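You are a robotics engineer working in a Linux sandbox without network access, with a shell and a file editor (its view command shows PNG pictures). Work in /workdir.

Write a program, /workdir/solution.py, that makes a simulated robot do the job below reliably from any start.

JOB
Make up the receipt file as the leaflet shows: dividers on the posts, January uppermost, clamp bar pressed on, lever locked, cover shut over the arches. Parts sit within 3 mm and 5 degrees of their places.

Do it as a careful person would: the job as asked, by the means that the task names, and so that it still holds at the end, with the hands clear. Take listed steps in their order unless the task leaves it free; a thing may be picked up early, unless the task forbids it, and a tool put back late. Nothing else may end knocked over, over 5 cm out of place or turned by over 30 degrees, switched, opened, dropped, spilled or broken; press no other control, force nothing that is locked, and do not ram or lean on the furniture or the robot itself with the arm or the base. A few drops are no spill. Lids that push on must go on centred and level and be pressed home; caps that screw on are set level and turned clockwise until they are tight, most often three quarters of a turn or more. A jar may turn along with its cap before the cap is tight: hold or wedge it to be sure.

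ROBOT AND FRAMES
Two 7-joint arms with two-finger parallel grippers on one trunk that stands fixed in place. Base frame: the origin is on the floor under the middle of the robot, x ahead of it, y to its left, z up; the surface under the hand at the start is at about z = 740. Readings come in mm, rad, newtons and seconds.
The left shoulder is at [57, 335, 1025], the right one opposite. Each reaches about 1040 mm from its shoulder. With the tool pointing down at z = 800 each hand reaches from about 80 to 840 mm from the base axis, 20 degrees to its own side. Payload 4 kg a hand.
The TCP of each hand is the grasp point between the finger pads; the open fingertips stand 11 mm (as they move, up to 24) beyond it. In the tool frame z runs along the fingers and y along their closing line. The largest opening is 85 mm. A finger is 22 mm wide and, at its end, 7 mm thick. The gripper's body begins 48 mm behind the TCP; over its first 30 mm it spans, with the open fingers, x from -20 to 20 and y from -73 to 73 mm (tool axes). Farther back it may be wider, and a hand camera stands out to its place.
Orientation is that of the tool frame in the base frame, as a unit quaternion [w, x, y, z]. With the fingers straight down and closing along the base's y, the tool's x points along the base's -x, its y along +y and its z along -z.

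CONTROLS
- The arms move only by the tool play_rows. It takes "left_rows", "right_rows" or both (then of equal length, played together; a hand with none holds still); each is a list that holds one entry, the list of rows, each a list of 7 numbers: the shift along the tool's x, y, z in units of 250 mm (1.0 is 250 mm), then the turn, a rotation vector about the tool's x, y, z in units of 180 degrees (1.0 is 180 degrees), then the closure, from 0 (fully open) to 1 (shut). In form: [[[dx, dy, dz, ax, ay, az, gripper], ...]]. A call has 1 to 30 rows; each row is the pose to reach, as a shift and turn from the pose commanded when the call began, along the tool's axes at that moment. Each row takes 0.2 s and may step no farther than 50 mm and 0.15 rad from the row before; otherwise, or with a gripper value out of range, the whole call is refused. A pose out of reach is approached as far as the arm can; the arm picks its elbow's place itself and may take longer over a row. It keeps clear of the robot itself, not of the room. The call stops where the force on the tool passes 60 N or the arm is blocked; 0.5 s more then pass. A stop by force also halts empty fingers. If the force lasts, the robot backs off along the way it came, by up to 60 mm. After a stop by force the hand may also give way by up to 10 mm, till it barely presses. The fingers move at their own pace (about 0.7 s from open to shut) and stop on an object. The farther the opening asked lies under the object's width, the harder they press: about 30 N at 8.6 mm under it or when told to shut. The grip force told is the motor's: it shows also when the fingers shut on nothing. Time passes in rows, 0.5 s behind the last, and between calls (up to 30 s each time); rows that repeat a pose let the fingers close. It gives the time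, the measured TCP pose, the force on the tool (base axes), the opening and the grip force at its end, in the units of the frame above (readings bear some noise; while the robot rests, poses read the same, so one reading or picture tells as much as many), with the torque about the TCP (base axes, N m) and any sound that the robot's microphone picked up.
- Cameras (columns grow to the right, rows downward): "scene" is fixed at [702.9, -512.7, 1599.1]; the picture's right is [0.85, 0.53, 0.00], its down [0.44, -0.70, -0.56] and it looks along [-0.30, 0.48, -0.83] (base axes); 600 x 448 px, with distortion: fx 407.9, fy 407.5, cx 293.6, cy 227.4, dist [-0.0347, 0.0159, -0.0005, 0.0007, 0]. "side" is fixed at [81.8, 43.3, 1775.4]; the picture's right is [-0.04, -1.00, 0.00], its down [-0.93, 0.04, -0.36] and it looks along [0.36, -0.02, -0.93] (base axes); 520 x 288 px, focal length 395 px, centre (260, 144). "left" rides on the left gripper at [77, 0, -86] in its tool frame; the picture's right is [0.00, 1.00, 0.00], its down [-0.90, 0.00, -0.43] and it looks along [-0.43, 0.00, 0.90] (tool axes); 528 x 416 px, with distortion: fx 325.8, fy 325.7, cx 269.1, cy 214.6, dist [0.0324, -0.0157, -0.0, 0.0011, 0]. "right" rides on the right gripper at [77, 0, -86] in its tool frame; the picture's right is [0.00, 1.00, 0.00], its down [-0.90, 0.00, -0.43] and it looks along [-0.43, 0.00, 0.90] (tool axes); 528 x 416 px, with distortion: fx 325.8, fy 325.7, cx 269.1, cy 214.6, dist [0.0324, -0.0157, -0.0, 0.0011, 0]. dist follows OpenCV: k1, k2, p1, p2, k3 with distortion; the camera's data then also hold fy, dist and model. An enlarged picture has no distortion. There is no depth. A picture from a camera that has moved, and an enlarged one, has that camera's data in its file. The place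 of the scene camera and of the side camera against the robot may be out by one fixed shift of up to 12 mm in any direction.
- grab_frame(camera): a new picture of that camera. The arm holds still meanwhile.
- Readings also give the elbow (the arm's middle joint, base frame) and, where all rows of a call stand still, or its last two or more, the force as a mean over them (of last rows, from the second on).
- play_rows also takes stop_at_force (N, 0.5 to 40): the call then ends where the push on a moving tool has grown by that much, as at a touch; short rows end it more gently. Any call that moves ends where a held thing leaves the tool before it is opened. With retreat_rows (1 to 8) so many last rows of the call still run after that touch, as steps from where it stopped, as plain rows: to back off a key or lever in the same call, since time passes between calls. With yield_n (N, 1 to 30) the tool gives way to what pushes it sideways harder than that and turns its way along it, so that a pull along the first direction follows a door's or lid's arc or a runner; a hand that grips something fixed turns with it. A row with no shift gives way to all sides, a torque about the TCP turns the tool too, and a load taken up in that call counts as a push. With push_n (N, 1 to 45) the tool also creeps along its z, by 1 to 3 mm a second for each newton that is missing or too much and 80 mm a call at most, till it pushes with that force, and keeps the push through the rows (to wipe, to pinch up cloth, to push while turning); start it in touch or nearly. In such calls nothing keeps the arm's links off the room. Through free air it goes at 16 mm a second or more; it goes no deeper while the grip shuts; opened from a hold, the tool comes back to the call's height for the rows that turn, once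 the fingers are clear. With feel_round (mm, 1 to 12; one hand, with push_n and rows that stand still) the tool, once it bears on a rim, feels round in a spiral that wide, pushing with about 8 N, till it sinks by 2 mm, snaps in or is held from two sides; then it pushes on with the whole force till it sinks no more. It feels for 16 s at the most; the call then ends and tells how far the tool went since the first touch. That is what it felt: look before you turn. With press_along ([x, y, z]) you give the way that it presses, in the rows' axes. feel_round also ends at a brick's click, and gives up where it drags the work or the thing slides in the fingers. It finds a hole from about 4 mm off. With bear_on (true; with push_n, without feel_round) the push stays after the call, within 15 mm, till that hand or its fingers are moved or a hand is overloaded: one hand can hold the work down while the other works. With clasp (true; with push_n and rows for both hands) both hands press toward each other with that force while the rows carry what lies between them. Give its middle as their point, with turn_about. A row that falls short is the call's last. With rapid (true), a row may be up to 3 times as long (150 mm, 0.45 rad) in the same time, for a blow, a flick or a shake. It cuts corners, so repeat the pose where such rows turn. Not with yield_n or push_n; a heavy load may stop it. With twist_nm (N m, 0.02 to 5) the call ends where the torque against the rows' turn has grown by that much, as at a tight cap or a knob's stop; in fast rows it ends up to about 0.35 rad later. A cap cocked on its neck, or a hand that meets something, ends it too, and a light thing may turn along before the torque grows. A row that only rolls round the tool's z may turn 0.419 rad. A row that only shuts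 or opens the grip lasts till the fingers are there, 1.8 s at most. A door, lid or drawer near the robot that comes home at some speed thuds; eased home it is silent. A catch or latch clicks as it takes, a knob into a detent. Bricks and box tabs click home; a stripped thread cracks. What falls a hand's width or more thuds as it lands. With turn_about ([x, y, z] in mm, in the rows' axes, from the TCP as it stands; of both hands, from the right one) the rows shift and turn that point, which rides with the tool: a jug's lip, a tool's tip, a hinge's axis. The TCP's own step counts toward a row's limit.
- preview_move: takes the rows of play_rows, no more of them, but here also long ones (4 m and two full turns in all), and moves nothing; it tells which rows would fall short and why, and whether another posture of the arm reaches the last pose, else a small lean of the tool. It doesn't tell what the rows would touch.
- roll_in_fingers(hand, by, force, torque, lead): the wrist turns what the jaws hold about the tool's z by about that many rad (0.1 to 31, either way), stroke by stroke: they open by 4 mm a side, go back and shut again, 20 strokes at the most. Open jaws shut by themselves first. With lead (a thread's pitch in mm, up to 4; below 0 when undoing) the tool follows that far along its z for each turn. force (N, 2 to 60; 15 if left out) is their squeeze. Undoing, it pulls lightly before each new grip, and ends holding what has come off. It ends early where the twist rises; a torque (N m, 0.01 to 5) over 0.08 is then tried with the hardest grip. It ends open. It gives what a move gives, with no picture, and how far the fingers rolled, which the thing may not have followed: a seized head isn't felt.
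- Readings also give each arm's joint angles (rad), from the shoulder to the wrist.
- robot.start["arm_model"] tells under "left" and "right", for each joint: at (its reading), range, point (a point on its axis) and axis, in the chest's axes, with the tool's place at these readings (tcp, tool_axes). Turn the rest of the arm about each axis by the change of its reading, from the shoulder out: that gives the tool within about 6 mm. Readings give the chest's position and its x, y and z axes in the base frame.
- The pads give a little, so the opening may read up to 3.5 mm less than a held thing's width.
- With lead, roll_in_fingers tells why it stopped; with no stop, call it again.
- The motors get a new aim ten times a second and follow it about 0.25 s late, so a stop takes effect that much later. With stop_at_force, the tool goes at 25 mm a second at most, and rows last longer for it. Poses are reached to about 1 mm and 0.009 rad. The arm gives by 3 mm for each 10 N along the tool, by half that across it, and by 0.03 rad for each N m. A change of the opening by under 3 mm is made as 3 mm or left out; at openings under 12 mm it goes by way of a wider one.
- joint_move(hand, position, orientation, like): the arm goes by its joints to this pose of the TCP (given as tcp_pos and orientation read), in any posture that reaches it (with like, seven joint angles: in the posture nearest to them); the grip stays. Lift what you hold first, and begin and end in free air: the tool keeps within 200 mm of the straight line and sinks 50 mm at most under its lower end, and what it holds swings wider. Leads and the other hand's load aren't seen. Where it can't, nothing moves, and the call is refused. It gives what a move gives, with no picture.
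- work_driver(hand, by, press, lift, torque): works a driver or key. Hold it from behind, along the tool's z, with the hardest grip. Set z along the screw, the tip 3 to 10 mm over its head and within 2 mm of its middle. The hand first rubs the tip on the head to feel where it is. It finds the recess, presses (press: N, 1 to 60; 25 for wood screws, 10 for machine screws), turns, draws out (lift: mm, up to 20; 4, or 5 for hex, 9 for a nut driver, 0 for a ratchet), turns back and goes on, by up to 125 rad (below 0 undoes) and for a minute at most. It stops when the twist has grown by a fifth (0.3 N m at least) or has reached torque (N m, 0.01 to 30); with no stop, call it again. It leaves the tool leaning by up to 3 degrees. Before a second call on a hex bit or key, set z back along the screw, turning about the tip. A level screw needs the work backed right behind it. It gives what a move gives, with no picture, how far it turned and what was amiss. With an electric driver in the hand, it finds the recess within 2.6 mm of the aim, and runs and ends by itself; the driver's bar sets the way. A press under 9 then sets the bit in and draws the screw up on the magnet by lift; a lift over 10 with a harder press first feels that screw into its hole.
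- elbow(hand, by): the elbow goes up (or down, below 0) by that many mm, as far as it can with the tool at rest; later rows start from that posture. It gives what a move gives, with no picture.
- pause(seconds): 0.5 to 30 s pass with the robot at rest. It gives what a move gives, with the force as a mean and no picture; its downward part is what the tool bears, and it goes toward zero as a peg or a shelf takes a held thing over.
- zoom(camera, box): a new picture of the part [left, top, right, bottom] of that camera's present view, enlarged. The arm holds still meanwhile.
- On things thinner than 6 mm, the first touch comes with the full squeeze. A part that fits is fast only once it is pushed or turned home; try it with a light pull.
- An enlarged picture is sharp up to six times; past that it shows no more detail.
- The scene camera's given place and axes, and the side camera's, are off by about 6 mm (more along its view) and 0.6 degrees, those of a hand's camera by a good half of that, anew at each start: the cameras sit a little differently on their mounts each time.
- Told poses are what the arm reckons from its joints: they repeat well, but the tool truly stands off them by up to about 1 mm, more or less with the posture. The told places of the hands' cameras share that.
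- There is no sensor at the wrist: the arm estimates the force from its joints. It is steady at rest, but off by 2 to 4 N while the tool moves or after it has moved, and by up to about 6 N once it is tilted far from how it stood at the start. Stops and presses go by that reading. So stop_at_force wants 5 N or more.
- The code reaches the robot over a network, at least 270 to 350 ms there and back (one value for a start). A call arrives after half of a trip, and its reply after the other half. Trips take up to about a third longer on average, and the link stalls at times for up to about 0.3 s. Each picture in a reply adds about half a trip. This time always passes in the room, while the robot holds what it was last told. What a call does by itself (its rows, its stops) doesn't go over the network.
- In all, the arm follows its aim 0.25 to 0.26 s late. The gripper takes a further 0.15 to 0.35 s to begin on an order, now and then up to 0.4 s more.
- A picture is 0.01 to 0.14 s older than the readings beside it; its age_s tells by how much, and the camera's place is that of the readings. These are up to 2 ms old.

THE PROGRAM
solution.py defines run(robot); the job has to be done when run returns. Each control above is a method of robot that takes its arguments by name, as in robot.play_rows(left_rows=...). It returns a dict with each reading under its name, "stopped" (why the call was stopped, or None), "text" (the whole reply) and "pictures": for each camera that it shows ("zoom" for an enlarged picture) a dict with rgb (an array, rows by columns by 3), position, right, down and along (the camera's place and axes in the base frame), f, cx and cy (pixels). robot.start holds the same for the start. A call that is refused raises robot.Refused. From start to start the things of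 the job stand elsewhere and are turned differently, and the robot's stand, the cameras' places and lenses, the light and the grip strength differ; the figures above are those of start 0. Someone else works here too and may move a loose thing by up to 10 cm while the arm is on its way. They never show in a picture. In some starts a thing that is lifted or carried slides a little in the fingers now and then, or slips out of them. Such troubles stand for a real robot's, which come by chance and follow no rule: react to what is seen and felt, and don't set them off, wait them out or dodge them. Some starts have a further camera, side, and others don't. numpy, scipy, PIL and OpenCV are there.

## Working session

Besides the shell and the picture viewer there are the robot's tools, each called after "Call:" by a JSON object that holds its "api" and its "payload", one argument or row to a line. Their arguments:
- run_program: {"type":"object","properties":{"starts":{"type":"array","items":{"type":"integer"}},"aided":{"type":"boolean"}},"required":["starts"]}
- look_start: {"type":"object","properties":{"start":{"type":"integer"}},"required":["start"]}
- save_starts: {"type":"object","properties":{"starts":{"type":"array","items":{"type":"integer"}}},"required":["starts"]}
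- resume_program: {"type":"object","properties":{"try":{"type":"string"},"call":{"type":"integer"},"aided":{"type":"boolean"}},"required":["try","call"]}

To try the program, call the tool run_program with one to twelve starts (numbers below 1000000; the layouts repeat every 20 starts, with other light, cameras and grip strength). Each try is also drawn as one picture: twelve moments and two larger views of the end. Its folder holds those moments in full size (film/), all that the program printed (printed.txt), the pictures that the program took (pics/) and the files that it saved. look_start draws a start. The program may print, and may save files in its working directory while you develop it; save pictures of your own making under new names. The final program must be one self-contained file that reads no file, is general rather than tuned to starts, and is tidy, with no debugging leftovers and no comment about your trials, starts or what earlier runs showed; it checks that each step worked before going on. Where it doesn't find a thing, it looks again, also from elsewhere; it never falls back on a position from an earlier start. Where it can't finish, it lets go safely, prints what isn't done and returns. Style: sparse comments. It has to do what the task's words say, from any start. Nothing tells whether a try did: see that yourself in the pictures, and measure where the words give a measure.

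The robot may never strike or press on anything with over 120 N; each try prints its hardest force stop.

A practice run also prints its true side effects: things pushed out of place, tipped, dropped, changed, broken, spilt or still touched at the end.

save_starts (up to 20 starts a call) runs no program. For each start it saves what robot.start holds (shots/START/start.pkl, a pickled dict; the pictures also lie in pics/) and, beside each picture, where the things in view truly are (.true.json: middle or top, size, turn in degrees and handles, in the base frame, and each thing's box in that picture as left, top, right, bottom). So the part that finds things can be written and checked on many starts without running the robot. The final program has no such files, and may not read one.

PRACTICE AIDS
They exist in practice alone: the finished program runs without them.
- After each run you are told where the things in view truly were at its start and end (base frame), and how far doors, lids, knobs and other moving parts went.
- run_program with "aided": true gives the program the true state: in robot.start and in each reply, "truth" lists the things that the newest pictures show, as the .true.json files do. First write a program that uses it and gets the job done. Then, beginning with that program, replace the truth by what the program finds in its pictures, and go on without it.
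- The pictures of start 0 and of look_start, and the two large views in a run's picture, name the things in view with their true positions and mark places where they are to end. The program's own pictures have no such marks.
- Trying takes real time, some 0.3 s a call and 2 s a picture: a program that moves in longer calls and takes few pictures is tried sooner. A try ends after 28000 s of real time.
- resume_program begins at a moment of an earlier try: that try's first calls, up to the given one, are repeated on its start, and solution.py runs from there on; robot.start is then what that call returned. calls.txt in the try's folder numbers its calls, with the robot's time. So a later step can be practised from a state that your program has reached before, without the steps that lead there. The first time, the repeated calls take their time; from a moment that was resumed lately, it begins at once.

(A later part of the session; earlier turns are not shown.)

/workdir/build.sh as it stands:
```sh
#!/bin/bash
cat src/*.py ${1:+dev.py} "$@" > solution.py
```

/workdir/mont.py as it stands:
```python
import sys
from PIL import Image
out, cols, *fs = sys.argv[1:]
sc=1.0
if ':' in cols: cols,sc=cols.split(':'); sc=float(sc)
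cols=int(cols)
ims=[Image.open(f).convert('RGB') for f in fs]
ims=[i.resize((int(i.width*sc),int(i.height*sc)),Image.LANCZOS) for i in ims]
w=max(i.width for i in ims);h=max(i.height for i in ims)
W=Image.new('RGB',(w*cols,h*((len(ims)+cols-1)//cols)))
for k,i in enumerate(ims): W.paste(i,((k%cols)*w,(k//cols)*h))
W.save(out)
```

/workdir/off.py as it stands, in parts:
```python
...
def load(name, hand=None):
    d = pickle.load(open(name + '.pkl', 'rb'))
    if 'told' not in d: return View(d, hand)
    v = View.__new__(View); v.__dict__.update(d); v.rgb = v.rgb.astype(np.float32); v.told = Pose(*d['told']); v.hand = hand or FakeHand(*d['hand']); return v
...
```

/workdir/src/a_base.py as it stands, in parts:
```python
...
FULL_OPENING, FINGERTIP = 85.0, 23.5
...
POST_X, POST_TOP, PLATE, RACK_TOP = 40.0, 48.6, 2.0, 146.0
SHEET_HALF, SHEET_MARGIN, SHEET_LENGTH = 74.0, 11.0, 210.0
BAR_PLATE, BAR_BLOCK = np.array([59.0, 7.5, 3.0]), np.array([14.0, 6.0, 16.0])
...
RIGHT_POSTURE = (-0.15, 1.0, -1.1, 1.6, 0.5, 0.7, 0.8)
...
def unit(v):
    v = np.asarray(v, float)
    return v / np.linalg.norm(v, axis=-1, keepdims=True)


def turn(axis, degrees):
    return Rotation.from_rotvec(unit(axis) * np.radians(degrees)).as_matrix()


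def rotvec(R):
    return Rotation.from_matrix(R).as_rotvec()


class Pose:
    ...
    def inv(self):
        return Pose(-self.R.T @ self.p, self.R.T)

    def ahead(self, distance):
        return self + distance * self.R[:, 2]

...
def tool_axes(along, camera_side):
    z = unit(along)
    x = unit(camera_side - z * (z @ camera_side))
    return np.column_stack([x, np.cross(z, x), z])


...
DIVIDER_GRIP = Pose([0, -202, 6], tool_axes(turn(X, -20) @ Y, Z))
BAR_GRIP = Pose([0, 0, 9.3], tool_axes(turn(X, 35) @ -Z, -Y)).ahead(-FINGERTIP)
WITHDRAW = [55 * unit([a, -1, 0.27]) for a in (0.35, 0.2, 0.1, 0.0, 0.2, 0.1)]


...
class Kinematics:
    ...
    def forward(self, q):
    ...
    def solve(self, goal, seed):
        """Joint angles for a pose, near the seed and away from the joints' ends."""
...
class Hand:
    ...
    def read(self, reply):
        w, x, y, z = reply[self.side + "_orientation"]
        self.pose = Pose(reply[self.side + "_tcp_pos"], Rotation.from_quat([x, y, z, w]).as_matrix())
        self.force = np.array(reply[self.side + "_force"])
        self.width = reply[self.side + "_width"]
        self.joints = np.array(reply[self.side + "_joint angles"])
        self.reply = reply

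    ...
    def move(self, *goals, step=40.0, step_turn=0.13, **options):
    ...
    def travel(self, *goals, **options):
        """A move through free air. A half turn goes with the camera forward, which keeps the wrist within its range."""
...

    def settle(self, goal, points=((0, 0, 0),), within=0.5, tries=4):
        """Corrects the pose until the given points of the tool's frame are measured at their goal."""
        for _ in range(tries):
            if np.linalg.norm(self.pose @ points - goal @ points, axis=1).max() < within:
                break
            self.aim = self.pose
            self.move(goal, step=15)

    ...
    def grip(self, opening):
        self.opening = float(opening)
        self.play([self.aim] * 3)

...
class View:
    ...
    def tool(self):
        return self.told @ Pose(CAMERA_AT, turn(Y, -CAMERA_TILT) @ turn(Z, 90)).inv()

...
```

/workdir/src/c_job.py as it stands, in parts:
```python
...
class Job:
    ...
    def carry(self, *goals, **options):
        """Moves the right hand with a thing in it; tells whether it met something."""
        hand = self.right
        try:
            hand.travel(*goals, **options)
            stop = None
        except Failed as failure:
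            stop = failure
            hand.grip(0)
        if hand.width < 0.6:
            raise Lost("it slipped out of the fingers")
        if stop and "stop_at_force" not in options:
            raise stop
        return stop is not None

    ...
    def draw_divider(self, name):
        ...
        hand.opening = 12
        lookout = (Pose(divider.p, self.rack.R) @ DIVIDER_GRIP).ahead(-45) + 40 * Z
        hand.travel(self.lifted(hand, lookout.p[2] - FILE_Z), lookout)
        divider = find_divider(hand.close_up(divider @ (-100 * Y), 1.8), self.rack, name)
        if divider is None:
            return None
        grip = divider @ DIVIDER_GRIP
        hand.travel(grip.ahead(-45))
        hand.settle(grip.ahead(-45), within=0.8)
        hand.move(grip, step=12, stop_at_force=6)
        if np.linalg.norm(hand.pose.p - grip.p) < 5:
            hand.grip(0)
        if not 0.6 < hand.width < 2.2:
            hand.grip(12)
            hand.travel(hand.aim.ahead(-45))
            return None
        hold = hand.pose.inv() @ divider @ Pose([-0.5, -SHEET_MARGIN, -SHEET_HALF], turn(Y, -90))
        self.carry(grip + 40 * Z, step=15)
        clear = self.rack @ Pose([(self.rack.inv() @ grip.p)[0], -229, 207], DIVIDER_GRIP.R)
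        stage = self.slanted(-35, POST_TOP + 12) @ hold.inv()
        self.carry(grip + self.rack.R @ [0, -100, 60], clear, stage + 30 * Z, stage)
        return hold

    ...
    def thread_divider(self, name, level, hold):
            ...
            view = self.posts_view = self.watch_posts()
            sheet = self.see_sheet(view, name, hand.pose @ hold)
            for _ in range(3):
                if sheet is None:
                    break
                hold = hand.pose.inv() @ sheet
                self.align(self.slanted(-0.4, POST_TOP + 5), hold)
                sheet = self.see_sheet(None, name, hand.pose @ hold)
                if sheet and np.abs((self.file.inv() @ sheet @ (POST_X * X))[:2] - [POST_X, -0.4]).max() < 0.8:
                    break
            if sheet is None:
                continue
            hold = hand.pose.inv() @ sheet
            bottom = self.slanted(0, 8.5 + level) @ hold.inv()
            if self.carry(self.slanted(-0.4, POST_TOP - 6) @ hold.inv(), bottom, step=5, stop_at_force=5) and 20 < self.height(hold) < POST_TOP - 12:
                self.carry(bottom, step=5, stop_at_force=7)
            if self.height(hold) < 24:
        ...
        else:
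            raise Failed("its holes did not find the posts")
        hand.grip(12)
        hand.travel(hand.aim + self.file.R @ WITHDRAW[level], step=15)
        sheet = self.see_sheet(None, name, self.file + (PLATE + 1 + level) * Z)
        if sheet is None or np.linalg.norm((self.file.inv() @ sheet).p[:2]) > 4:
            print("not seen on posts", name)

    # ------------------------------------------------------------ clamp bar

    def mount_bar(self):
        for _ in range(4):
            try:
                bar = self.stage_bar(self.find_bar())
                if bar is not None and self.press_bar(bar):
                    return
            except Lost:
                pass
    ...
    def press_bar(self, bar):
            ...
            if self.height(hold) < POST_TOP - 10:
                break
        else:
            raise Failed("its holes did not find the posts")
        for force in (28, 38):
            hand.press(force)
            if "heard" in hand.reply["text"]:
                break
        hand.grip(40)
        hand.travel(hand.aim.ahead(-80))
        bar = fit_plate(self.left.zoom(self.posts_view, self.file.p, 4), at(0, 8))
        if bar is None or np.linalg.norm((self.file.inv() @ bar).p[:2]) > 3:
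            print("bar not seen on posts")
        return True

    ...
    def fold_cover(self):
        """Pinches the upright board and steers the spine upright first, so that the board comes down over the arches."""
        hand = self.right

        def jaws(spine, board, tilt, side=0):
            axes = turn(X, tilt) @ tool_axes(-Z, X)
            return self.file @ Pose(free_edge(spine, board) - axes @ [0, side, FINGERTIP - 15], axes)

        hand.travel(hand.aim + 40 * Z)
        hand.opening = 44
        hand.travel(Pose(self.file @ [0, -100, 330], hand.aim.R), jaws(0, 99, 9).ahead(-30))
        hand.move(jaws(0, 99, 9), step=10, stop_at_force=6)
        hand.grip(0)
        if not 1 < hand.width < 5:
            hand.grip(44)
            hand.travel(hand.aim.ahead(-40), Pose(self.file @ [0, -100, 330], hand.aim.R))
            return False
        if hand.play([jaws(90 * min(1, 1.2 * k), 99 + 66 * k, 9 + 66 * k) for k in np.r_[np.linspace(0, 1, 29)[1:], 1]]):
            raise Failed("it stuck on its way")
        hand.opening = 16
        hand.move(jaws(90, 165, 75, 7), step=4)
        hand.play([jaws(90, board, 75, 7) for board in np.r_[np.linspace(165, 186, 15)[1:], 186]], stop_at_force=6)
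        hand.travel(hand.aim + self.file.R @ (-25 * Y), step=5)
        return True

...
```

```bash
cd /workdir && python - <<'EOF'
s=open('src/a_base.py').read()
s=s.replace('''    def settle(self''','''    def lift_off(self):
        """Ends a press, which leaves the commanded pose deeper than the tool."""
        self.move(self.aim + 40 * Z, step=20)
        self.aim = self.pose

    def settle(self''')
s=s.replace("def settle(self, goal, points=((0, 0, 0),), within=0.5, tries=4):","def settle(self, goal, points=((0, 0, 0),), within=0.8, tries=4):")
s=s.replace('''WITHDRAW = [55 * unit([a, -1, 0.27]) for a in (0.35, 0.2, 0.1, 0.0, 0.2, 0.1)]
''','')
open('src/a_base.py','w').write(s)
s=open('src/c_job.py').read()
s=s.replace(", within=0.8)",")")
s=s.replace("[POST_X, -0.4]).max() < 0.8","[POST_X, -0.4]).max() < 1.1")
s=s.replace('''        hand.grip(40)
        hand.travel(hand.aim.ahead(-80))
''','''        hand.grip(40)
        hand.lift_off()
        hand.travel(hand.aim.ahead(-60))
''')
s=s.replace('''        hand.travel(hand.aim + 40 * Z)
        hand.opening = 44
''','''        hand.lift_off()
        hand.opening = 44
''')
s=s.replace('''        hand = self.right
        hand.opening = 0
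        touch = self.file @ Pose([0, -100, 8]''','''        hand = self.right
        if hand.opening == 0:
            return
        hand.opening = 0
        touch = self.file @ Pose([0, -100, 8]''')
s=s.replace('''        hand.grip(12)
        hand.travel(hand.aim + self.file.R @ WITHDRAW[level], step=15)
''','''        self.lay_down(level)
''')
s=s.replace('''    # ------------------------------------------------------------ clamp bar
''','''    def lay_down(self, level):
        """The fingers open and the lower one, tipped into a ramp, lets the divider's tab end down onto the pile."""
        hand, pile = self.right, SHEET_THICKNESS * level
        inward = turn(Z, 20) @ Y

        def ramp(overlap, height, pitch):
            axes = tool_axes(turn(np.cross(Z, inward), pitch) @ inward, turn(Z, 20) @ X)
            corner = [RAMP_X[level] - 0.36 * overlap, SHEET_MARGIN - SHEET_LENGTH + overlap, height]
            return self.file @ Pose(corner - axes @ [11, hand.opening / 2, FINGERTIP - 1], axes)

        hand.grip(14)
        hand.travel(ramp(20, pile + 26, 32), step=8, step_turn=0.06)
        hand.opening = 32
        hand.travel(ramp(13, pile + 8, 45), ramp(8, pile + 7, 45), ramp(0, max(pile + 2.5, 6.5), 45), ramp(-14, max(pile + 2.5, 6.5), 45), step=3, step_turn=0.05)
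        hand.travel(hand.aim.ahead(-40))

    # ------------------------------------------------------------ clamp bar
''')
open('src/c_job.py','w').write(s)
s=open('src/a_base.py').read()
s=s.replace("SHEET_HALF, SHEET_MARGIN, SHEET_LENGTH = 74.0, 11.0, 210.0","SHEET_HALF, SHEET_MARGIN, SHEET_LENGTH, SHEET_THICKNESS = 74.0, 11.0, 210.0, 1.2\nRAMP_X = [86, 86, 82, 82, 86, 86]")
open('src/a_base.py','w').write(s)
EOF
cat > t8.py <<'EOF'
from off import *
st=pickle.load(open('shots/6/start.pkl','rb'))
K=Kinematics(st,'right')
def chk(goal,seed):
    q=K.solve(goal,seed); t=K.forward(q)[0]
    m=np.minimum(q-K.limits[:,0],K.limits[:,1]-q)
    return f'{q.round(2)} err {np.linalg.norm(t.p-goal.p):.1f} {np.degrees(np.linalg.norm(rotvec(t.R.T@goal.R))):.1f} margin {m.min():.2f}@{m.argmin()+1}'
inward=turn(Z,20)@Y
hold=DIVIDER_GRIP.inv()@Pose([-0.5,-11,-74],turn(Y,-90))
T=Pose([0,0,8.5],turn(X,-15))@hold.inv(); print('corner at release',T@[11,7,22.5], T@[-11,7,22.5])
for fx,fy in ((332,-222),(432,-222),(332,-22),(432,-22)):
    F=Pose([fx,fy,750]); print(fx,fy, chk(F@T,RIGHT_POSTURE))
    for ov,h,p,o in ((20,26,32,14),(0,7,45,32)):
        axes=tool_axes(turn(np.cross(Z,inward),p)@inward,turn(Z,20)@X)
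        P=F@Pose([86-.36*ov,-199+ov,h]-axes@[11,o/2,22.5],axes)
        print('  ',chk(P,RIGHT_POSTURE), axes[:,2].round(2), (F.inv()@P@[0,66,-42]).round())
EOF
python t8.py
```

```text
corner at release [  82.6411656  -162.37629782   44.24402652] [  61.96792795 -169.64435179   46.19149571]
332 -222 [-1.03  1.46 -0.78  1.24 -0.03  1.68  0.66] err 0.0 0.0 margin 0.36@6
   [-1.05  1.27 -0.76  1.43  0.07  1.42  0.74] err 0.0 0.0 margin 0.62@6 [-0.29  0.8  -0.53] [  98. -264.   10.]
   [-1.04  1.13 -0.74  1.56  0.15  1.23  0.7 ] err 0.0 0.0 margin 0.81@6 [-0.24  0.66 -0.71] [ 103. -279.   17.]
432 -222 [-0.83  1.59 -0.9   0.78 -0.02  1.9   0.53] err 0.0 0.0 margin 0.15@6
   [-0.87  1.38 -0.81  1.05  0.07  1.61  0.65] err 0.0 0.0 margin 0.43@6 [-0.29  0.8  -0.53] [  98. -264.   10.]
   [-0.86  1.25 -0.76  1.2   0.14  1.41  0.63] err 0.0 0.0 margin 0.63@6 [-0.24  0.66 -0.71] [ 103. -279.   17.]
332 -22 [-0.84  1.45 -0.87  1.63 -0.14  1.15  0.57] err 0.0 0.0 margin 0.75@2
   [-0.84  1.25 -0.88  1.79 -0.01  0.93  0.53] err 0.0 0.0 margin 0.74@4 [-0.29  0.8  -0.53] [  98. -264.   10.]
   [-0.77  1.1  -0.83  1.88  0.06  0.79  0.43] err 0.0 0.0 margin 0.65@4 [-0.24  0.66 -0.71] [ 103. -279.   17.]
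432 -22 [-0.69  1.52 -0.93  1.24 -0.13  1.37  0.47] err 0.0 0.0 margin 0.67@6
   [-0.69  1.32 -0.89  1.42 -0.01  1.15  0.47] err 0.0 0.0 margin 0.87@2 [-0.29  0.8  -0.53] [  98. -264.   10.]
   [-0.64  1.18 -0.83  1.51  0.06  1.01  0.39] err 0.0 0.0 margin 1.02@2 [-0.24  0.66 -0.71] [ 103. -279.   17.]
```

```bash
cd /workdir && python - <<'EOF'
s=open('src/c_job.py').read()
a=s.index("        def ramp("); b=s.index("        hand.travel(hand.aim.ahead(-40))\n\n    # ------------------------------------------------------------ clamp")
s=s[:a]+'''        def ramp(overlap, height, pitch=45):
            axes = tool_axes(turn(np.cross(Z, inward), pitch) @ inward, turn(Z, 20) @ X)
            tip = [RAMP_X[level], SHEET_MARGIN - SHEET_LENGTH, height] + overlap * inward
            return self.file @ Pose(tip - axes @ [0, hand.opening / 2, FINGERTIP - 1], axes)

        hand.grip(14)
        hand.travel(ramp(18, pile + 25, 32), step=8, step_turn=0.06)
        hand.opening = 32
        low = max(pile + 2.5, 6.5)
        hand.travel(ramp(12, pile + 7.5), ramp(6.5, pile + 6.5), ramp(0.5, low), ramp(-14, low), step=3, step_turn=0.05)
'''+s[b:]
open('src/c_job.py','w').write(s)
s=open('src/a_base.py').read()
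s=s.replace("RAMP_X = [86, 86, 82, 82, 86, 86]","RAMP_X = [74, 74, 70, 70, 78, 78]")
open('src/a_base.py','w').write(s)
EOF
./build.sh dv.py
```

```text
(no output)
```

Call:
{"api": "run_program", "payload": {
  "starts": [6,4],
  "aided": true
}}

```text
start 6: the program ran to its end; ended at 408 s after 214 calls; force stops 0; side effects: none; picture: runs/027_start6/film.png
truly, at the start (base frame, mm): purple divider middle [535.0, 30.0, 822.0], turned -90.0 degrees; blue divider middle [601.0, -60.0, 822.0], turned -90.0 degrees; green divider middle [557.0, 0.0, 822.0], turned -90.0 degrees; pink divider middle [623.0, -90.0, 822.0], turned -90.0 degrees; orange divider middle [513.0, 60.0, 822.0], turned -90.0 degrees; yellow divider middle [579.0, -30.0, 822.0], turned -90.0 degrees; clamp bar middle [527.0, -323.0, 756.0], turned -179.0 degrees; receipt file lever middle [383.0, -206.0, 812.0], turned to 68.0 degrees (shut 0.0, open 68.0); receipt file arches middle [382.0, -177.0, 787.0], turned to 24.0 degrees (shut 0.0, open 25.0); receipt file middle [382.0, -307.0, 774.0], turned -90.0 degrees; receipt file front board middle [382.0, 48.0, 749.0], turned to -0.0 degrees (shut 101.0, open 0.0); filing board middle [465.0, -130.0, 758.0], turned -90.0 degrees; receipt file spine middle [386.0, -130.0, 749.0], turned to 0.0 degrees (shut 90.0, open 0.0); receipt file upper eyelet spring middle [384.0, -56.0, 750.0], slid to 0.0 (shut 0.0, open 2.0); receipt file lower eyelet spring middle [380.0, -56.0, 750.0], slid to -0.0 (shut 0.0, open 2.0); receipt file leaflet middle [776.0, -408.0, 873.0], turned -93.0 degrees
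truly, at the end (base frame, mm): purple divider middle [379.0, -323.0, 752.0], turned -91.0 degrees; blue divider middle [379.0, -323.0, 753.0], turned -91.0 degrees; green divider middle [378.0, -322.0, 754.0], turned -92.0 degrees; pink divider middle [377.0, -322.0, 755.0], turned -92.0 degrees; orange divider middle [380.0, -323.0, 756.0], turned -91.0 degrees; yellow divider middle [378.0, -323.0, 757.0], turned -91.0 degrees; clamp bar middle [382.0, -223.0, 768.0], turned 90.0 degrees; receipt file arches middle [382.0, -192.0, 785.0], turned to -0.0 degrees (shut 0.0, open 25.0); receipt file spine middle [386.0, -167.0, 785.0], turned to 91.2 degrees (shut 90.0, open 0.0); receipt file lever middle [351.0, -207.0, 766.0], turned to -0.0 degrees (shut 0.0, open 68.0); receipt file front board middle [381.0, -307.0, 788.0], turned to 101.7 degrees (shut 101.0, open 0.0); receipt file middle [381.0, -308.0, 774.0], turned -90.0 degrees; filing board middle [465.0, -130.0, 758.0], turned -90.0 degrees
truly, parts that move: receipt file lever turns from 0 (shut) to 68 (open) degrees: 68 at the start, -0 to 68 on the way, -0 at the end; receipt file arches turns from 0 (shut) to 25 (open) degrees: 24 at the start, -0 to 24 on the way, -0 at the end; receipt file front board turns from 101 (shut) to 0 (open) degrees: -0 at the start, -0 to 101.7 on the way, 101.7 at the end; receipt file spine turns from 90 (shut) to 0 (open) degrees: 0 at the start, 0 to 91.2 on the way, 91.2 at the end; receipt file upper eyelet spring slides from 0 (shut) to 2 (open) mm: 0 at the start, 0 to 0 on the way, 0 at the end; receipt file lower eyelet spring slides from 0 (shut) to 2 (open) mm: -0 at the start, -0 to -0 on the way, -0 at the end
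The file is made up and shut.

start 4: the program ran to its end; ended at 478 s after 258 calls; force stops 0; side effects: none; picture: runs/027_start4/film.png
truly, at the start (base frame, mm): purple divider middle [585.0, 180.0, 822.0], turned -90.0 degrees; blue divider middle [651.0, 90.0, 822.0], turned -90.0 degrees; green divider middle [607.0, 150.0, 822.0], turned -90.0 degrees; pink divider middle [673.0, 60.0, 822.0], turned -90.0 degrees; orange divider middle [563.0, 210.0, 822.0], turned -90.0 degrees; yellow divider middle [629.0, 120.0, 822.0], turned -90.0 degrees; clamp bar middle [600.0, -224.0, 755.0], turned 110.0 degrees; receipt file lever middle [433.0, -56.0, 812.0], turned to 68.0 degrees (shut 0.0, open 68.0); receipt file middle [432.0, -157.0, 774.0], turned -90.0 degrees; receipt file arches middle [432.0, -27.0, 787.0], turned to 24.0 degrees (shut 0.0, open 25.0); filing board middle [515.0, 20.0, 758.0], turned -90.0 degrees; receipt file spine middle [436.0, 20.0, 749.0], turned to 0.0 degrees (shut 90.0, open 0.0); receipt file front board middle [432.0, 198.0, 749.0], turned to -0.0 degrees (shut 101.0, open 0.0); receipt file leaflet middle [823.0, -221.0, 873.0], turned -91.0 degrees; receipt file upper eyelet spring middle [434.0, 95.0, 750.0], slid to 0.0 (shut 0.0, open 2.0); receipt file lower eyelet spring middle [430.0, 95.0, 750.0], slid to -0.0 (shut 0.0, open 2.0)
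truly, at the end (base frame, mm): purple divider middle [430.0, -172.0, 752.0], turned -91.0 degrees; blue divider middle [429.0, -172.0, 753.0], turned -91.0 degrees; green divider middle [429.0, -172.0, 754.0], turned -92.0 degrees; pink divider middle [429.0, -172.0, 755.0], turned -92.0 degrees; orange divider middle [430.0, -171.0, 756.0], turned -91.0 degrees; yellow divider middle [431.0, -171.0, 757.0], turned -91.0 degrees; clamp bar middle [433.0, -72.0, 768.0], turned 90.0 degrees; receipt file arches middle [433.0, -41.0, 785.0], turned to -0.0 degrees (shut 0.0, open 25.0); receipt file spine middle [436.0, -16.0, 785.0], turned to 90.7 degrees (shut 90.0, open 0.0); receipt file lever middle [402.0, -56.0, 766.0], turned to -0.0 degrees (shut 0.0, open 68.0); receipt file front board middle [433.0, -156.0, 788.0], turned to 102.3 degrees (shut 101.0, open 0.0); receipt file middle [433.0, -157.0, 774.0], turned -90.0 degrees; filing board middle [515.0, 20.0, 758.0], turned -90.0 degrees
truly, parts that move: receipt file lever turns from 0 (shut) to 68 (open) degrees: 68 at the start, -0 to 68 on the way, -0 at the end; receipt file arches turns from 0 (shut) to 25 (open) degrees: 24 at the start, -0 to 24 on the way, -0 at the end; receipt file spine turns from 90 (shut) to 0 (open) degrees: 0 at the start, 0 to 90.7 on the way, 90.7 at the end; receipt file front board turns from 101 (shut) to 0 (open) degrees: -0 at the start, -0 to 102.3 on the way, 102.3 at the end; receipt file upper eyelet spring slides from 0 (shut) to 2 (open) mm: 0 at the start, 0 to 0 on the way, 0 at the end; receipt file lower eyelet spring slides from 0 (shut) to 2 (open) mm: -0 at the start, -0 to -0 on the way, -0 at the end
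The file is made up and shut.
```

```bash
cd /workdir; for r in 027_start6 027_start4; do grep -B1 "DONE file_div" runs/$r/log.txt | grep fit_sheet | sed 's/.*\] \([a-z]*\) .*->/\1/' | tr '\n' ';'; echo; grep TRUTH runs/$r/log.txt | sed -n '7,9p' | sed 's/rf lever.*; rf \[/rf [/; s/; filing.*//; s/\.0//g' | cut -c1-330; done; grep lay_down runs/027_start6/log.txt | head -8 | cut -c1-150;  awk '/DONE file_divider yellow/{p=1} p' runs/027_start4/log.txt | grep -v -E "TRUTH|take_bar" | cut -c1-190 | sed 's/np.float64//g' | head -64
```

```text
purple [-0.3, -0.8, 1.1] rv[0.0, 0.0, -1.3]  ;blue [-0.2, -0.9, 3.0] rv[0.0, 0.0, -1.2]  ;green [-0.7, -0.4, 3.2] rv[0.0, 0.0, -1.8]  ;pink [-1.0, -0.5, 5.5] rv[0.0, 0.0, -1.8]  ;orange [0.0, -0.8, 6.4] rv[0.0, 0.0, -0.8]  ;yellow [-0.5, -0.8, 9.4] rv[0.0, 0.0, -1.0]  ;
TRUTH file_divider purple [379, -322, 752] -91 0; blue [380, -322, 753] -91 0; green [378, -321, 754] -92 0; pink [378, -321, 755] -92 0; orange [381, -322, 756] -91 0; yellow [379, -322, 757] -91 0; clamp bar [527, -323, 756] -179 0; rf [382, -307, 774] -90 0; rf lever 68; rf arches 24; rf spine 0
TRUTH mount_bar purple [380, -321, 752] -91 0; blue [380, -321, 753] -91 0; green [379, -320, 754] -92 0; pink [378, -320, 755] -92 0; orange [381, -321, 756] -91 0; yellow [380, -321, 757] -91 0; clamp bar [382, -221, 768] 90 0; rf [382, -306, 774] -90 0; rf arches 24; rf spine 0
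TRUTH lock_lever purple [380, -321, 752] -91 0; blue [381, -321, 753] -91 0; green [379, -321, 754] -92 0; pink [379, -321, 755] -92 0; orange [382, -321, 756] -91 0; yellow [380, -321, 757] -91 0; clamp bar [383, -221, 768] 90 0; rf [383, -306, 774] -90 0; rf lever -0; rf arches -0; rf spine 0
purple [-0.3, -0.8, 1.6] rv[0.0, 0.0, -1.4]  ;blue [-0.5, -0.8, 3.0] rv[0.0, 0.0, -1.3]  ;green [-0.4, -0.2, 3.9] rv[0.0, 0.0, -1.8]  ;pink [-0.4, -0.2, 6.0] rv[0.0, 0.0, -1.8]  ;orange [-0.8, 0.5, 6.6] rv[0.0, 0.0, -0.8]  ;yellow [-0.8, 0.3, 7.9] rv[0.0, 0.0, -1.0]  ;
TRUTH file_divider purple [428, -171, 752] -92 0; blue [428, -171, 753] -92 0; green [428, -171, 754] -92 0; pink [428, -171, 755] -92 0; orange [429, -171, 756] -91 0; yellow [429, -171, 757] -91 0; clamp bar [600, -224, 755] 110 96; rf [432, -157, 774] -90 0; rf lever 68; rf arches 24; rf spine 0
TRUTH mount_bar purple [429, -172, 752] -92 0; blue [428, -172, 753] -92 0; green [428, -171, 754] -92 0; pink [428, -171, 755] -92 0; orange [429, -171, 756] -91 0; yellow [429, -171, 757] -91 0; clamp bar [432, -71, 768] 90 0; rf [432, -157, 774] -90 0; rf arches 24; rf spine 0
TRUTH lock_lever purple [429, -171, 752] -92 0; blue [429, -171, 753] -91 0; green [429, -171, 754] -92 0; pink [429, -171, 755] -92 0; orange [430, -171, 756] -91 0; yellow [430, -171, 757] -91 0; clamp bar [433, -71, 768] 90 0; rf [433, -157, 774] -90 0; rf lever -0; rf arches -0; rf spine 0
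50.1 r lay_down:818 [78.4, -183.7, 59.6] d [-0.4, 0.2, 0.6] F [1.1, 1.0, 0.2] w 13.9   
52.3 r lay_down:819 [73.1, -196.5, 42.9] d [-0.6, 0.3, 0.8] F [1.3, 0.0, -0.7] w 13.9   
56.1 r lay_down:822 [80.4, -216.5, 33.7] d [-0.4, 0.4, 0.3] F [1.1, -1.1, 0.0] w 31.9   
57.5 r lay_down:823 [90.0, -243.1, 62.0] d [0.0, -0.0, 0.6] F [0.7, -1.3, -0.4] w 31.9   
88.3 r lay_down:818 [79.2, -182.7, 59.1] d [0.3, -0.3, -0.3] F [-0.9, -0.3, -1.2] w 13.9   
90.5 r lay_down:819 [73.1, -196.5, 44.1] d [-0.1, -0.5, 0.1] F [-1.1, 1.0, -1.0] w 13.9   
94.5 r lay_down:822 [80.4, -216.5, 33.7] d [0.0, 0.2, -0.4] F [-0.3, 0.2, -0.5] w 31.9   
95.8 r lay_down:823 [90.0, -243.1, 62.0] d [-0.1, 0.5, 0.2] F [-0.6, 0.3, -0.5] w 31.9   
DONE file_divider yellow
270.1 l find_bar:841 [20.0, 412.5, 309.2] d [0.3, 0.5, -0.2] F [0.5, -0.4, 2.2] w 85.3   
271.9 r find_bar:843 [94.0, -243.1, 200.0] d [-1.5, -0.4, 0.3] F [0.3, -0.5, -2.0] w 85.3   
275.1 r find_bar:845 [140.0, -102.5, 289.2] d [-0.9, -0.2, 0.4] F [1.4, 0.0, -0.8] w 85.3   
   spot_bar v [45] -> ['[168.0, -152.5, 3.0] r 0.95', '[12.0, 29.0, 3.0] rv[0 0.64', '[84.0, -47.5, 3.0] rv[ 0.60']  
278.4 r find_bar:850 [199.4, -264.1, 161.1] d [-1.2, -0.4, -0.3] F [1.5, -0.6, -2.3] w 85.3   
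281.4 r find_bar:850 [160.8, -167.6, 185.9] d [-0.9, -0.6, 0.8] F [1.2, 0.1, -1.2] w 85.3   
   fit_bar v [47, 49] [168.0, -152.5, 3.0] rv[0.0, 0.0, 22.5] -> [165.2, -146.1, 5.1] rv[82.8, 14.7, 16.2] ((-143.67562866210938), [15, 26, -50, -143, -133]) 
289.1 r stage_bar:870 [177.7, -180.5, 73.4] d [-1.0, 0.1, 0.2] F [0.2, 0.3, -1.7] w 42.1   
298.3 r mount_bar:835 [172.3, -167.3, 30.7] d [0.0, 0.0, -0.1] F [0.2, 0.5, -1.1] w 42.4   
299.5 r mount_bar:836 [176.7, -179.1, 68.7] d [0.0, 0.3, 0.9] F [0.2, 1.1, -0.1] w 42.4   
300.7 l find_bar:841 [20.0, 412.5, 309.2] d [-0.2, 0.2, -0.0] F [0.4, 0.3, 2.5] w 85.3   
302.5 r find_bar:843 [176.7, -179.1, 200.0] d [0.3, -0.0, 0.8] F [-0.2, -1.0, -0.8] w 85.3   
308.1 r find_bar:845 [140.0, -102.5, 289.2] d [-0.1, 0.4, 0.3] F [0.2, 0.3, -1.3] w 85.3   
   spot_bar v [50] -> ['[160.5, -148.0, 3.0] r 0.94', '[6.0, 29.0, 3.0] rv[0. 0.62', '[84.0, -47.5, 3.0] rv[ 0.60']  
311.3 r find_bar:850 [191.9, -259.6, 161.1] d [-0.3, -0.2, -0.5] F [1.9, 1.3, -3.3] w 85.3   
314.3 r find_bar:850 [153.3, -163.1, 185.9] d [0.4, -0.2, 0.8] F [1.3, -0.5, -2.1] w 85.3   
   fit_bar v [52, 54] [160.5, -148.0, 3.0] rv[0.0, 0.0, 22.5] -> [157.1, -138.4, 6.1] rv[107.3, 17.7, 13.3] ((-125.94351196289062), [18, 33, -45, -101, -125]) 
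321.9 r stage_bar:870 [169.1, -173.2, 67.6] d [0.1, -0.1, -0.2] F [0.6, 0.4, -1.1] w 42.4   
328.9 r stage_bar:877 [164.6, -160.0, 49.8] d [0.2, 0.1, 0.5] F [-0.1, 0.3, -1.3] w 28.1   
336.7 r stage_bar:878 [0.3, -102.7, 50.3] d [-0.3, -0.3, 0.4] F [0.4, 0.8, -1.2] w 28.1   
339.3 r stage_bar:879 [0.3, -102.7, 37.3] d [-0.4, -0.3, 2.5] F [-0.1, 0.0, -1.5] w 28.1 STOP stopped in row 8 (right hand): the force on the tool changed by as much as was asked; the comman
340.8 r stage_bar:879 [-0.0, -103.0, 39.8] d [0.0, 0.1, 0.0] F [-0.4, 0.1, -1.7] w 28.1   
342.6 r stage_bar:880 [-0.0, -103.0, 39.8] d [0.0, 0.1, 0.0] F [-0.2, 0.1, -1.7] w 42.1   
349.4 r stage_bar:881 [0.0, -176.6, 127.2] d [0.4, -0.2, -0.4] F [0.7, 0.9, -2.1] w 42.1   
352.5 l stage_bar:882 [-20.0, 22.5, 289.2] d [-1.0, 0.1, 0.9] F [1.3, -0.2, 1.6] w 85.3   
   follow_file v [55] -> [-0.0, 0.3, 0.0] rv[0.0, 0.0, -0.0]  
   fit_plate v [56] [0.0, -100.3, 8.5] rv[0.0, 0.0, 0.0] -> [0.4, -100.3, 7.4] rv[0.0, 0.0, -0.1]  [(-0.02), (0.04), (0.03), (-0.02), (0.01)
361.4 r press_bar:907 [-0.0, -35.4, 82.3] d [0.8, -0.1, -0.1] F [1.1, 0.4, -2.5] w 28.1   
   follow_file v [57] -> [0.1, -0.1, 0.0] rv[0.0, 0.0, -0.0]  
   fit_plate v [58] [0.8, -22.0, 53.5] rv[0.0, -0.0, -0.1] -> None  [(-0.15), (-0.04), (0.13), (0.12)]
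363.9 r press_bar:907 [-0.0, -40.4, 82.3] d [-0.4, -0.3, -0.0] F [1.5, 1.0, -3.0] w 28.1   
   follow_file v [59] -> [-0.0, 0.0, 0.0] rv[0.0, 0.0, -0.0]  
   fit_plate v [60] [-0.4, -27.3, 53.6] rv[-0.0, -0.0, -0.0] -> None  [(-0.03), (0.01), (-0.02), (0.1), (0.08)]
366.4 r press_bar:907 [-0.0, -45.4, 82.3] d [-0.1, -0.3, -0.2] F [1.0, 0.5, -3.2] w 28.1   
   follow_file v [61] -> [0.0, 0.0, 0.0] rv[0.0, 0.0, 0.0]  
   fit_plate v [62] [-0.1, -32.3, 53.4] rv[-0.0, -0.0, -0.1] -> None  [(-0.02), (0.0), (-0.02), (0.05), (0.03)]
368.9 r press_bar:907 [-0.0, -50.4, 82.3] d [0.1, -0.1, -0.1] F [-0.1, 0.6, -3.3] w 28.1   
   follow_file v [63] -> [-0.0, 0.0, 0.0] rv[0.0, 0.0, -0.0]  
   fit_plate v [64] [0.1, -37.2, 53.5] rv[-0.0, -0.0, -0.0] -> [0.1, -37.1, 52.4] rv[-0.0, -0.0, -0.0]  [(-0.02), (0.26), (0.07), (-0.02), (
371.5 r press_bar:912 [0.0, -13.4, 81.4] d [0.2, 0.1, 0.3] F [0.5, 1.0, -3.1] w 28.1   
375.6 r press_bar:913 [0.0, -13.4, 38.8] d [0.0, -0.2, 1.2] F [0.3, 0.4, 1.5] w 28.1   
377.0 r press_bar:919 [0.0, -13.4, 38.8] d [-0.3, -0.2, -2.2] F [-2.4, -1.9, 22.9] w 28.1   heard: snap
379.2 r press_bar:922 [0.0, -13.4, 38.8] d [-0.4, -0.3, -2.2] F [0.3, 1.9, -0.6] w 40.0   
380.8 r press_bar:923 [0.0, -13.4, 78.8] d [-0.4, -0.2, -11.9] F [1.3, 0.3, -1.8] w 40.0 STOP  
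382.3 r press_bar:924 [-0.3, -48.3, 115.9] d [0.2, -0.4, 0.2] F [0.3, 0.6, -1.3] w 40.0   
   fit_plate v [65] [0.0, 0.0, 8.0] rv[0.0, 0.0, 0.0] -> [-0.1, -0.7, 9.1] rv[0.0, 0.0, 0.2]  [(0.03), (0.14), (0.15), (0.01), (0.05), np.fl
DONE mount_bar
   follow_file v [66] -> [0.0, -0.2, -0.0] rv[0.0, 0.0, -0.0]  
386.3 r hold_file_down:938 [-0.0, -108.0, 39.1] d [-0.0, 0.4, -0.1] F [-0.1, 0.8, 0.1] w 0.0   
388.1 r hold_file_down:939 [-0.0, -108.0, 24.1] d [-0.4, 0.2, 9.4] F [0.1, 0.9, 0.3] w 0.0 STOP stopped in row 5 (right hand): the force on the tool changed by as much as was asked; the comm
389.5 r hold_file_down:940 [-0.4, -107.8, 33.5] d [0.1, 0.1, -0.7] F [-3.5, -0.1, 20.7] w 0.0   
391.9 l lock_lever:952 [-20.0, 22.4, 289.2] d [-0.9, -0.1, 0.6] F [-0.2, 0.2, 1.7] w 0.0   
396.2 l lock_lever:953 [5.0, 8.0, 132.7] d [-0.6, -0.2, 1.7] F [0.4, 0.4, 1.5] w 0.0   
403.0 l lock_lever:954 [-67.5, 8.0, 52.9] d [-0.2, -0.6, 0.4] F [0.0, -0.3, 1.6] w 0.0   
405.5 l lock_lever:956 [-67.8, 8.0, 31.6] d [-0.2, 0.2, 12.3] F [0.6, -0.1, 2.8] w 0.0 STOP stopped in row 8 (left hand): the force on the tool changed by as much as was asked; the commanded
407.5 l lock_lever:959 [-68.0, 8.2, 200.0] d [-0.2, -0.9, 0.2] F [-0.4, 0.2, 0.0] w 0.0   
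411.1 l lock_lever:961 [-20.0, 22.5, 289.2] d [-0.3, -0.7, -0.3] F [0.3, 0.6, 0.6] w 85.3   
DONE lock_lever
   follow_file v [67] -> [0.8, 0.1, -0.0] rv[0.0, 0.0, 0.2]  
417.2 l raise_front_board:993 [-0.0, 371.6, 18.9] d [-1.0, -0.1, -0.4] F [0.1, 0.5, 3.0] w 85.3   
419.3 l raise_front_board:994 [-0.0, 371.6, 6.9] d [-1.3, -0.5, 5.3] F [1.8, 0.1, 2.4] w 85.3 STOP stopped in row 6 (left hand): the force on the tool changed by as much as was asked; the co
421.3 l raise_front_board:996 [0.0, 357.6, 12.3] d [-0.0, 9.0, 0.1] F [0.4, 1.9, 1.1] w 85.3 STOP stopped in row 6 (left hand): the force on the tool changed by as much as was asked; the com
422.6 l raise_front_board:998 [0.0, 361.6, 12.3] d [-0.0, 4.8, -0.6] F [1.3, 10.9, 2.6] w 85.6   
```

```bash
cd /workdir && grep take_bar runs/027_start4/log.txt | cut -c1-130 | head -14; python mont.py tmp/m.png 3 runs/027_start4/v/47.png runs/027_start4/v/49.png runs/027_start4/v/54.png runs/027_start4/v/58.png runs/027_start4/v/62.png runs/027_start4/v/65.png
```

```text
290.3 r take_bar:888 [175.6, -174.7, 54.4] d [-0.7, -0.3, -0.6] F [0.0, 1.4, -1.1] w 42.1   
291.5 r take_bar:889 [175.6, -174.7, 54.4] d [1.0, 0.0, 0.7] F [-0.3, 0.4, -1.5] w 42.1   
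292.7 r take_bar:889 [175.6, -174.7, 54.4] d [-0.2, 0.3, -0.1] F [-0.4, 0.5, -1.6] w 42.1   
294.7 r take_bar:890 [173.0, -167.4, 30.6] d [-0.5, -0.1, 0.2] F [0.7, 0.2, -0.5] w 42.1   
296.2 r take_bar:893 [173.0, -167.4, 30.6] d [-0.7, 0.1, 0.1] F [0.3, 0.4, -1.1] w 0.0 STOP stopped in row 3 (right hand): the hel
323.1 r take_bar:888 [167.1, -167.3, 48.5] d [-0.4, 0.4, -0.0] F [-0.4, 0.6, -1.3] w 42.4   
325.1 r take_bar:890 [164.6, -160.0, 24.8] d [-0.7, 0.5, -0.4] F [0.9, 0.4, -0.6] w 42.4   
327.2 r take_bar:893 [164.6, -160.0, 24.8] d [-0.5, 0.4, 0.0] F [1.2, 0.3, -0.4] w 28.1   
355.1 r take_bar:888 [0.4, -128.1, 57.5] d [0.0, -0.3, -0.2] F [0.7, -0.1, -1.3] w 42.1   
357.2 r take_bar:890 [0.4, -113.7, 37.0] d [-0.1, 0.2, 0.0] F [0.7, 0.6, -0.5] w 42.1   
359.0 r take_bar:893 [0.4, -113.7, 37.0] d [-0.0, 0.1, 0.1] F [0.7, 0.6, -0.6] w 28.1   
```

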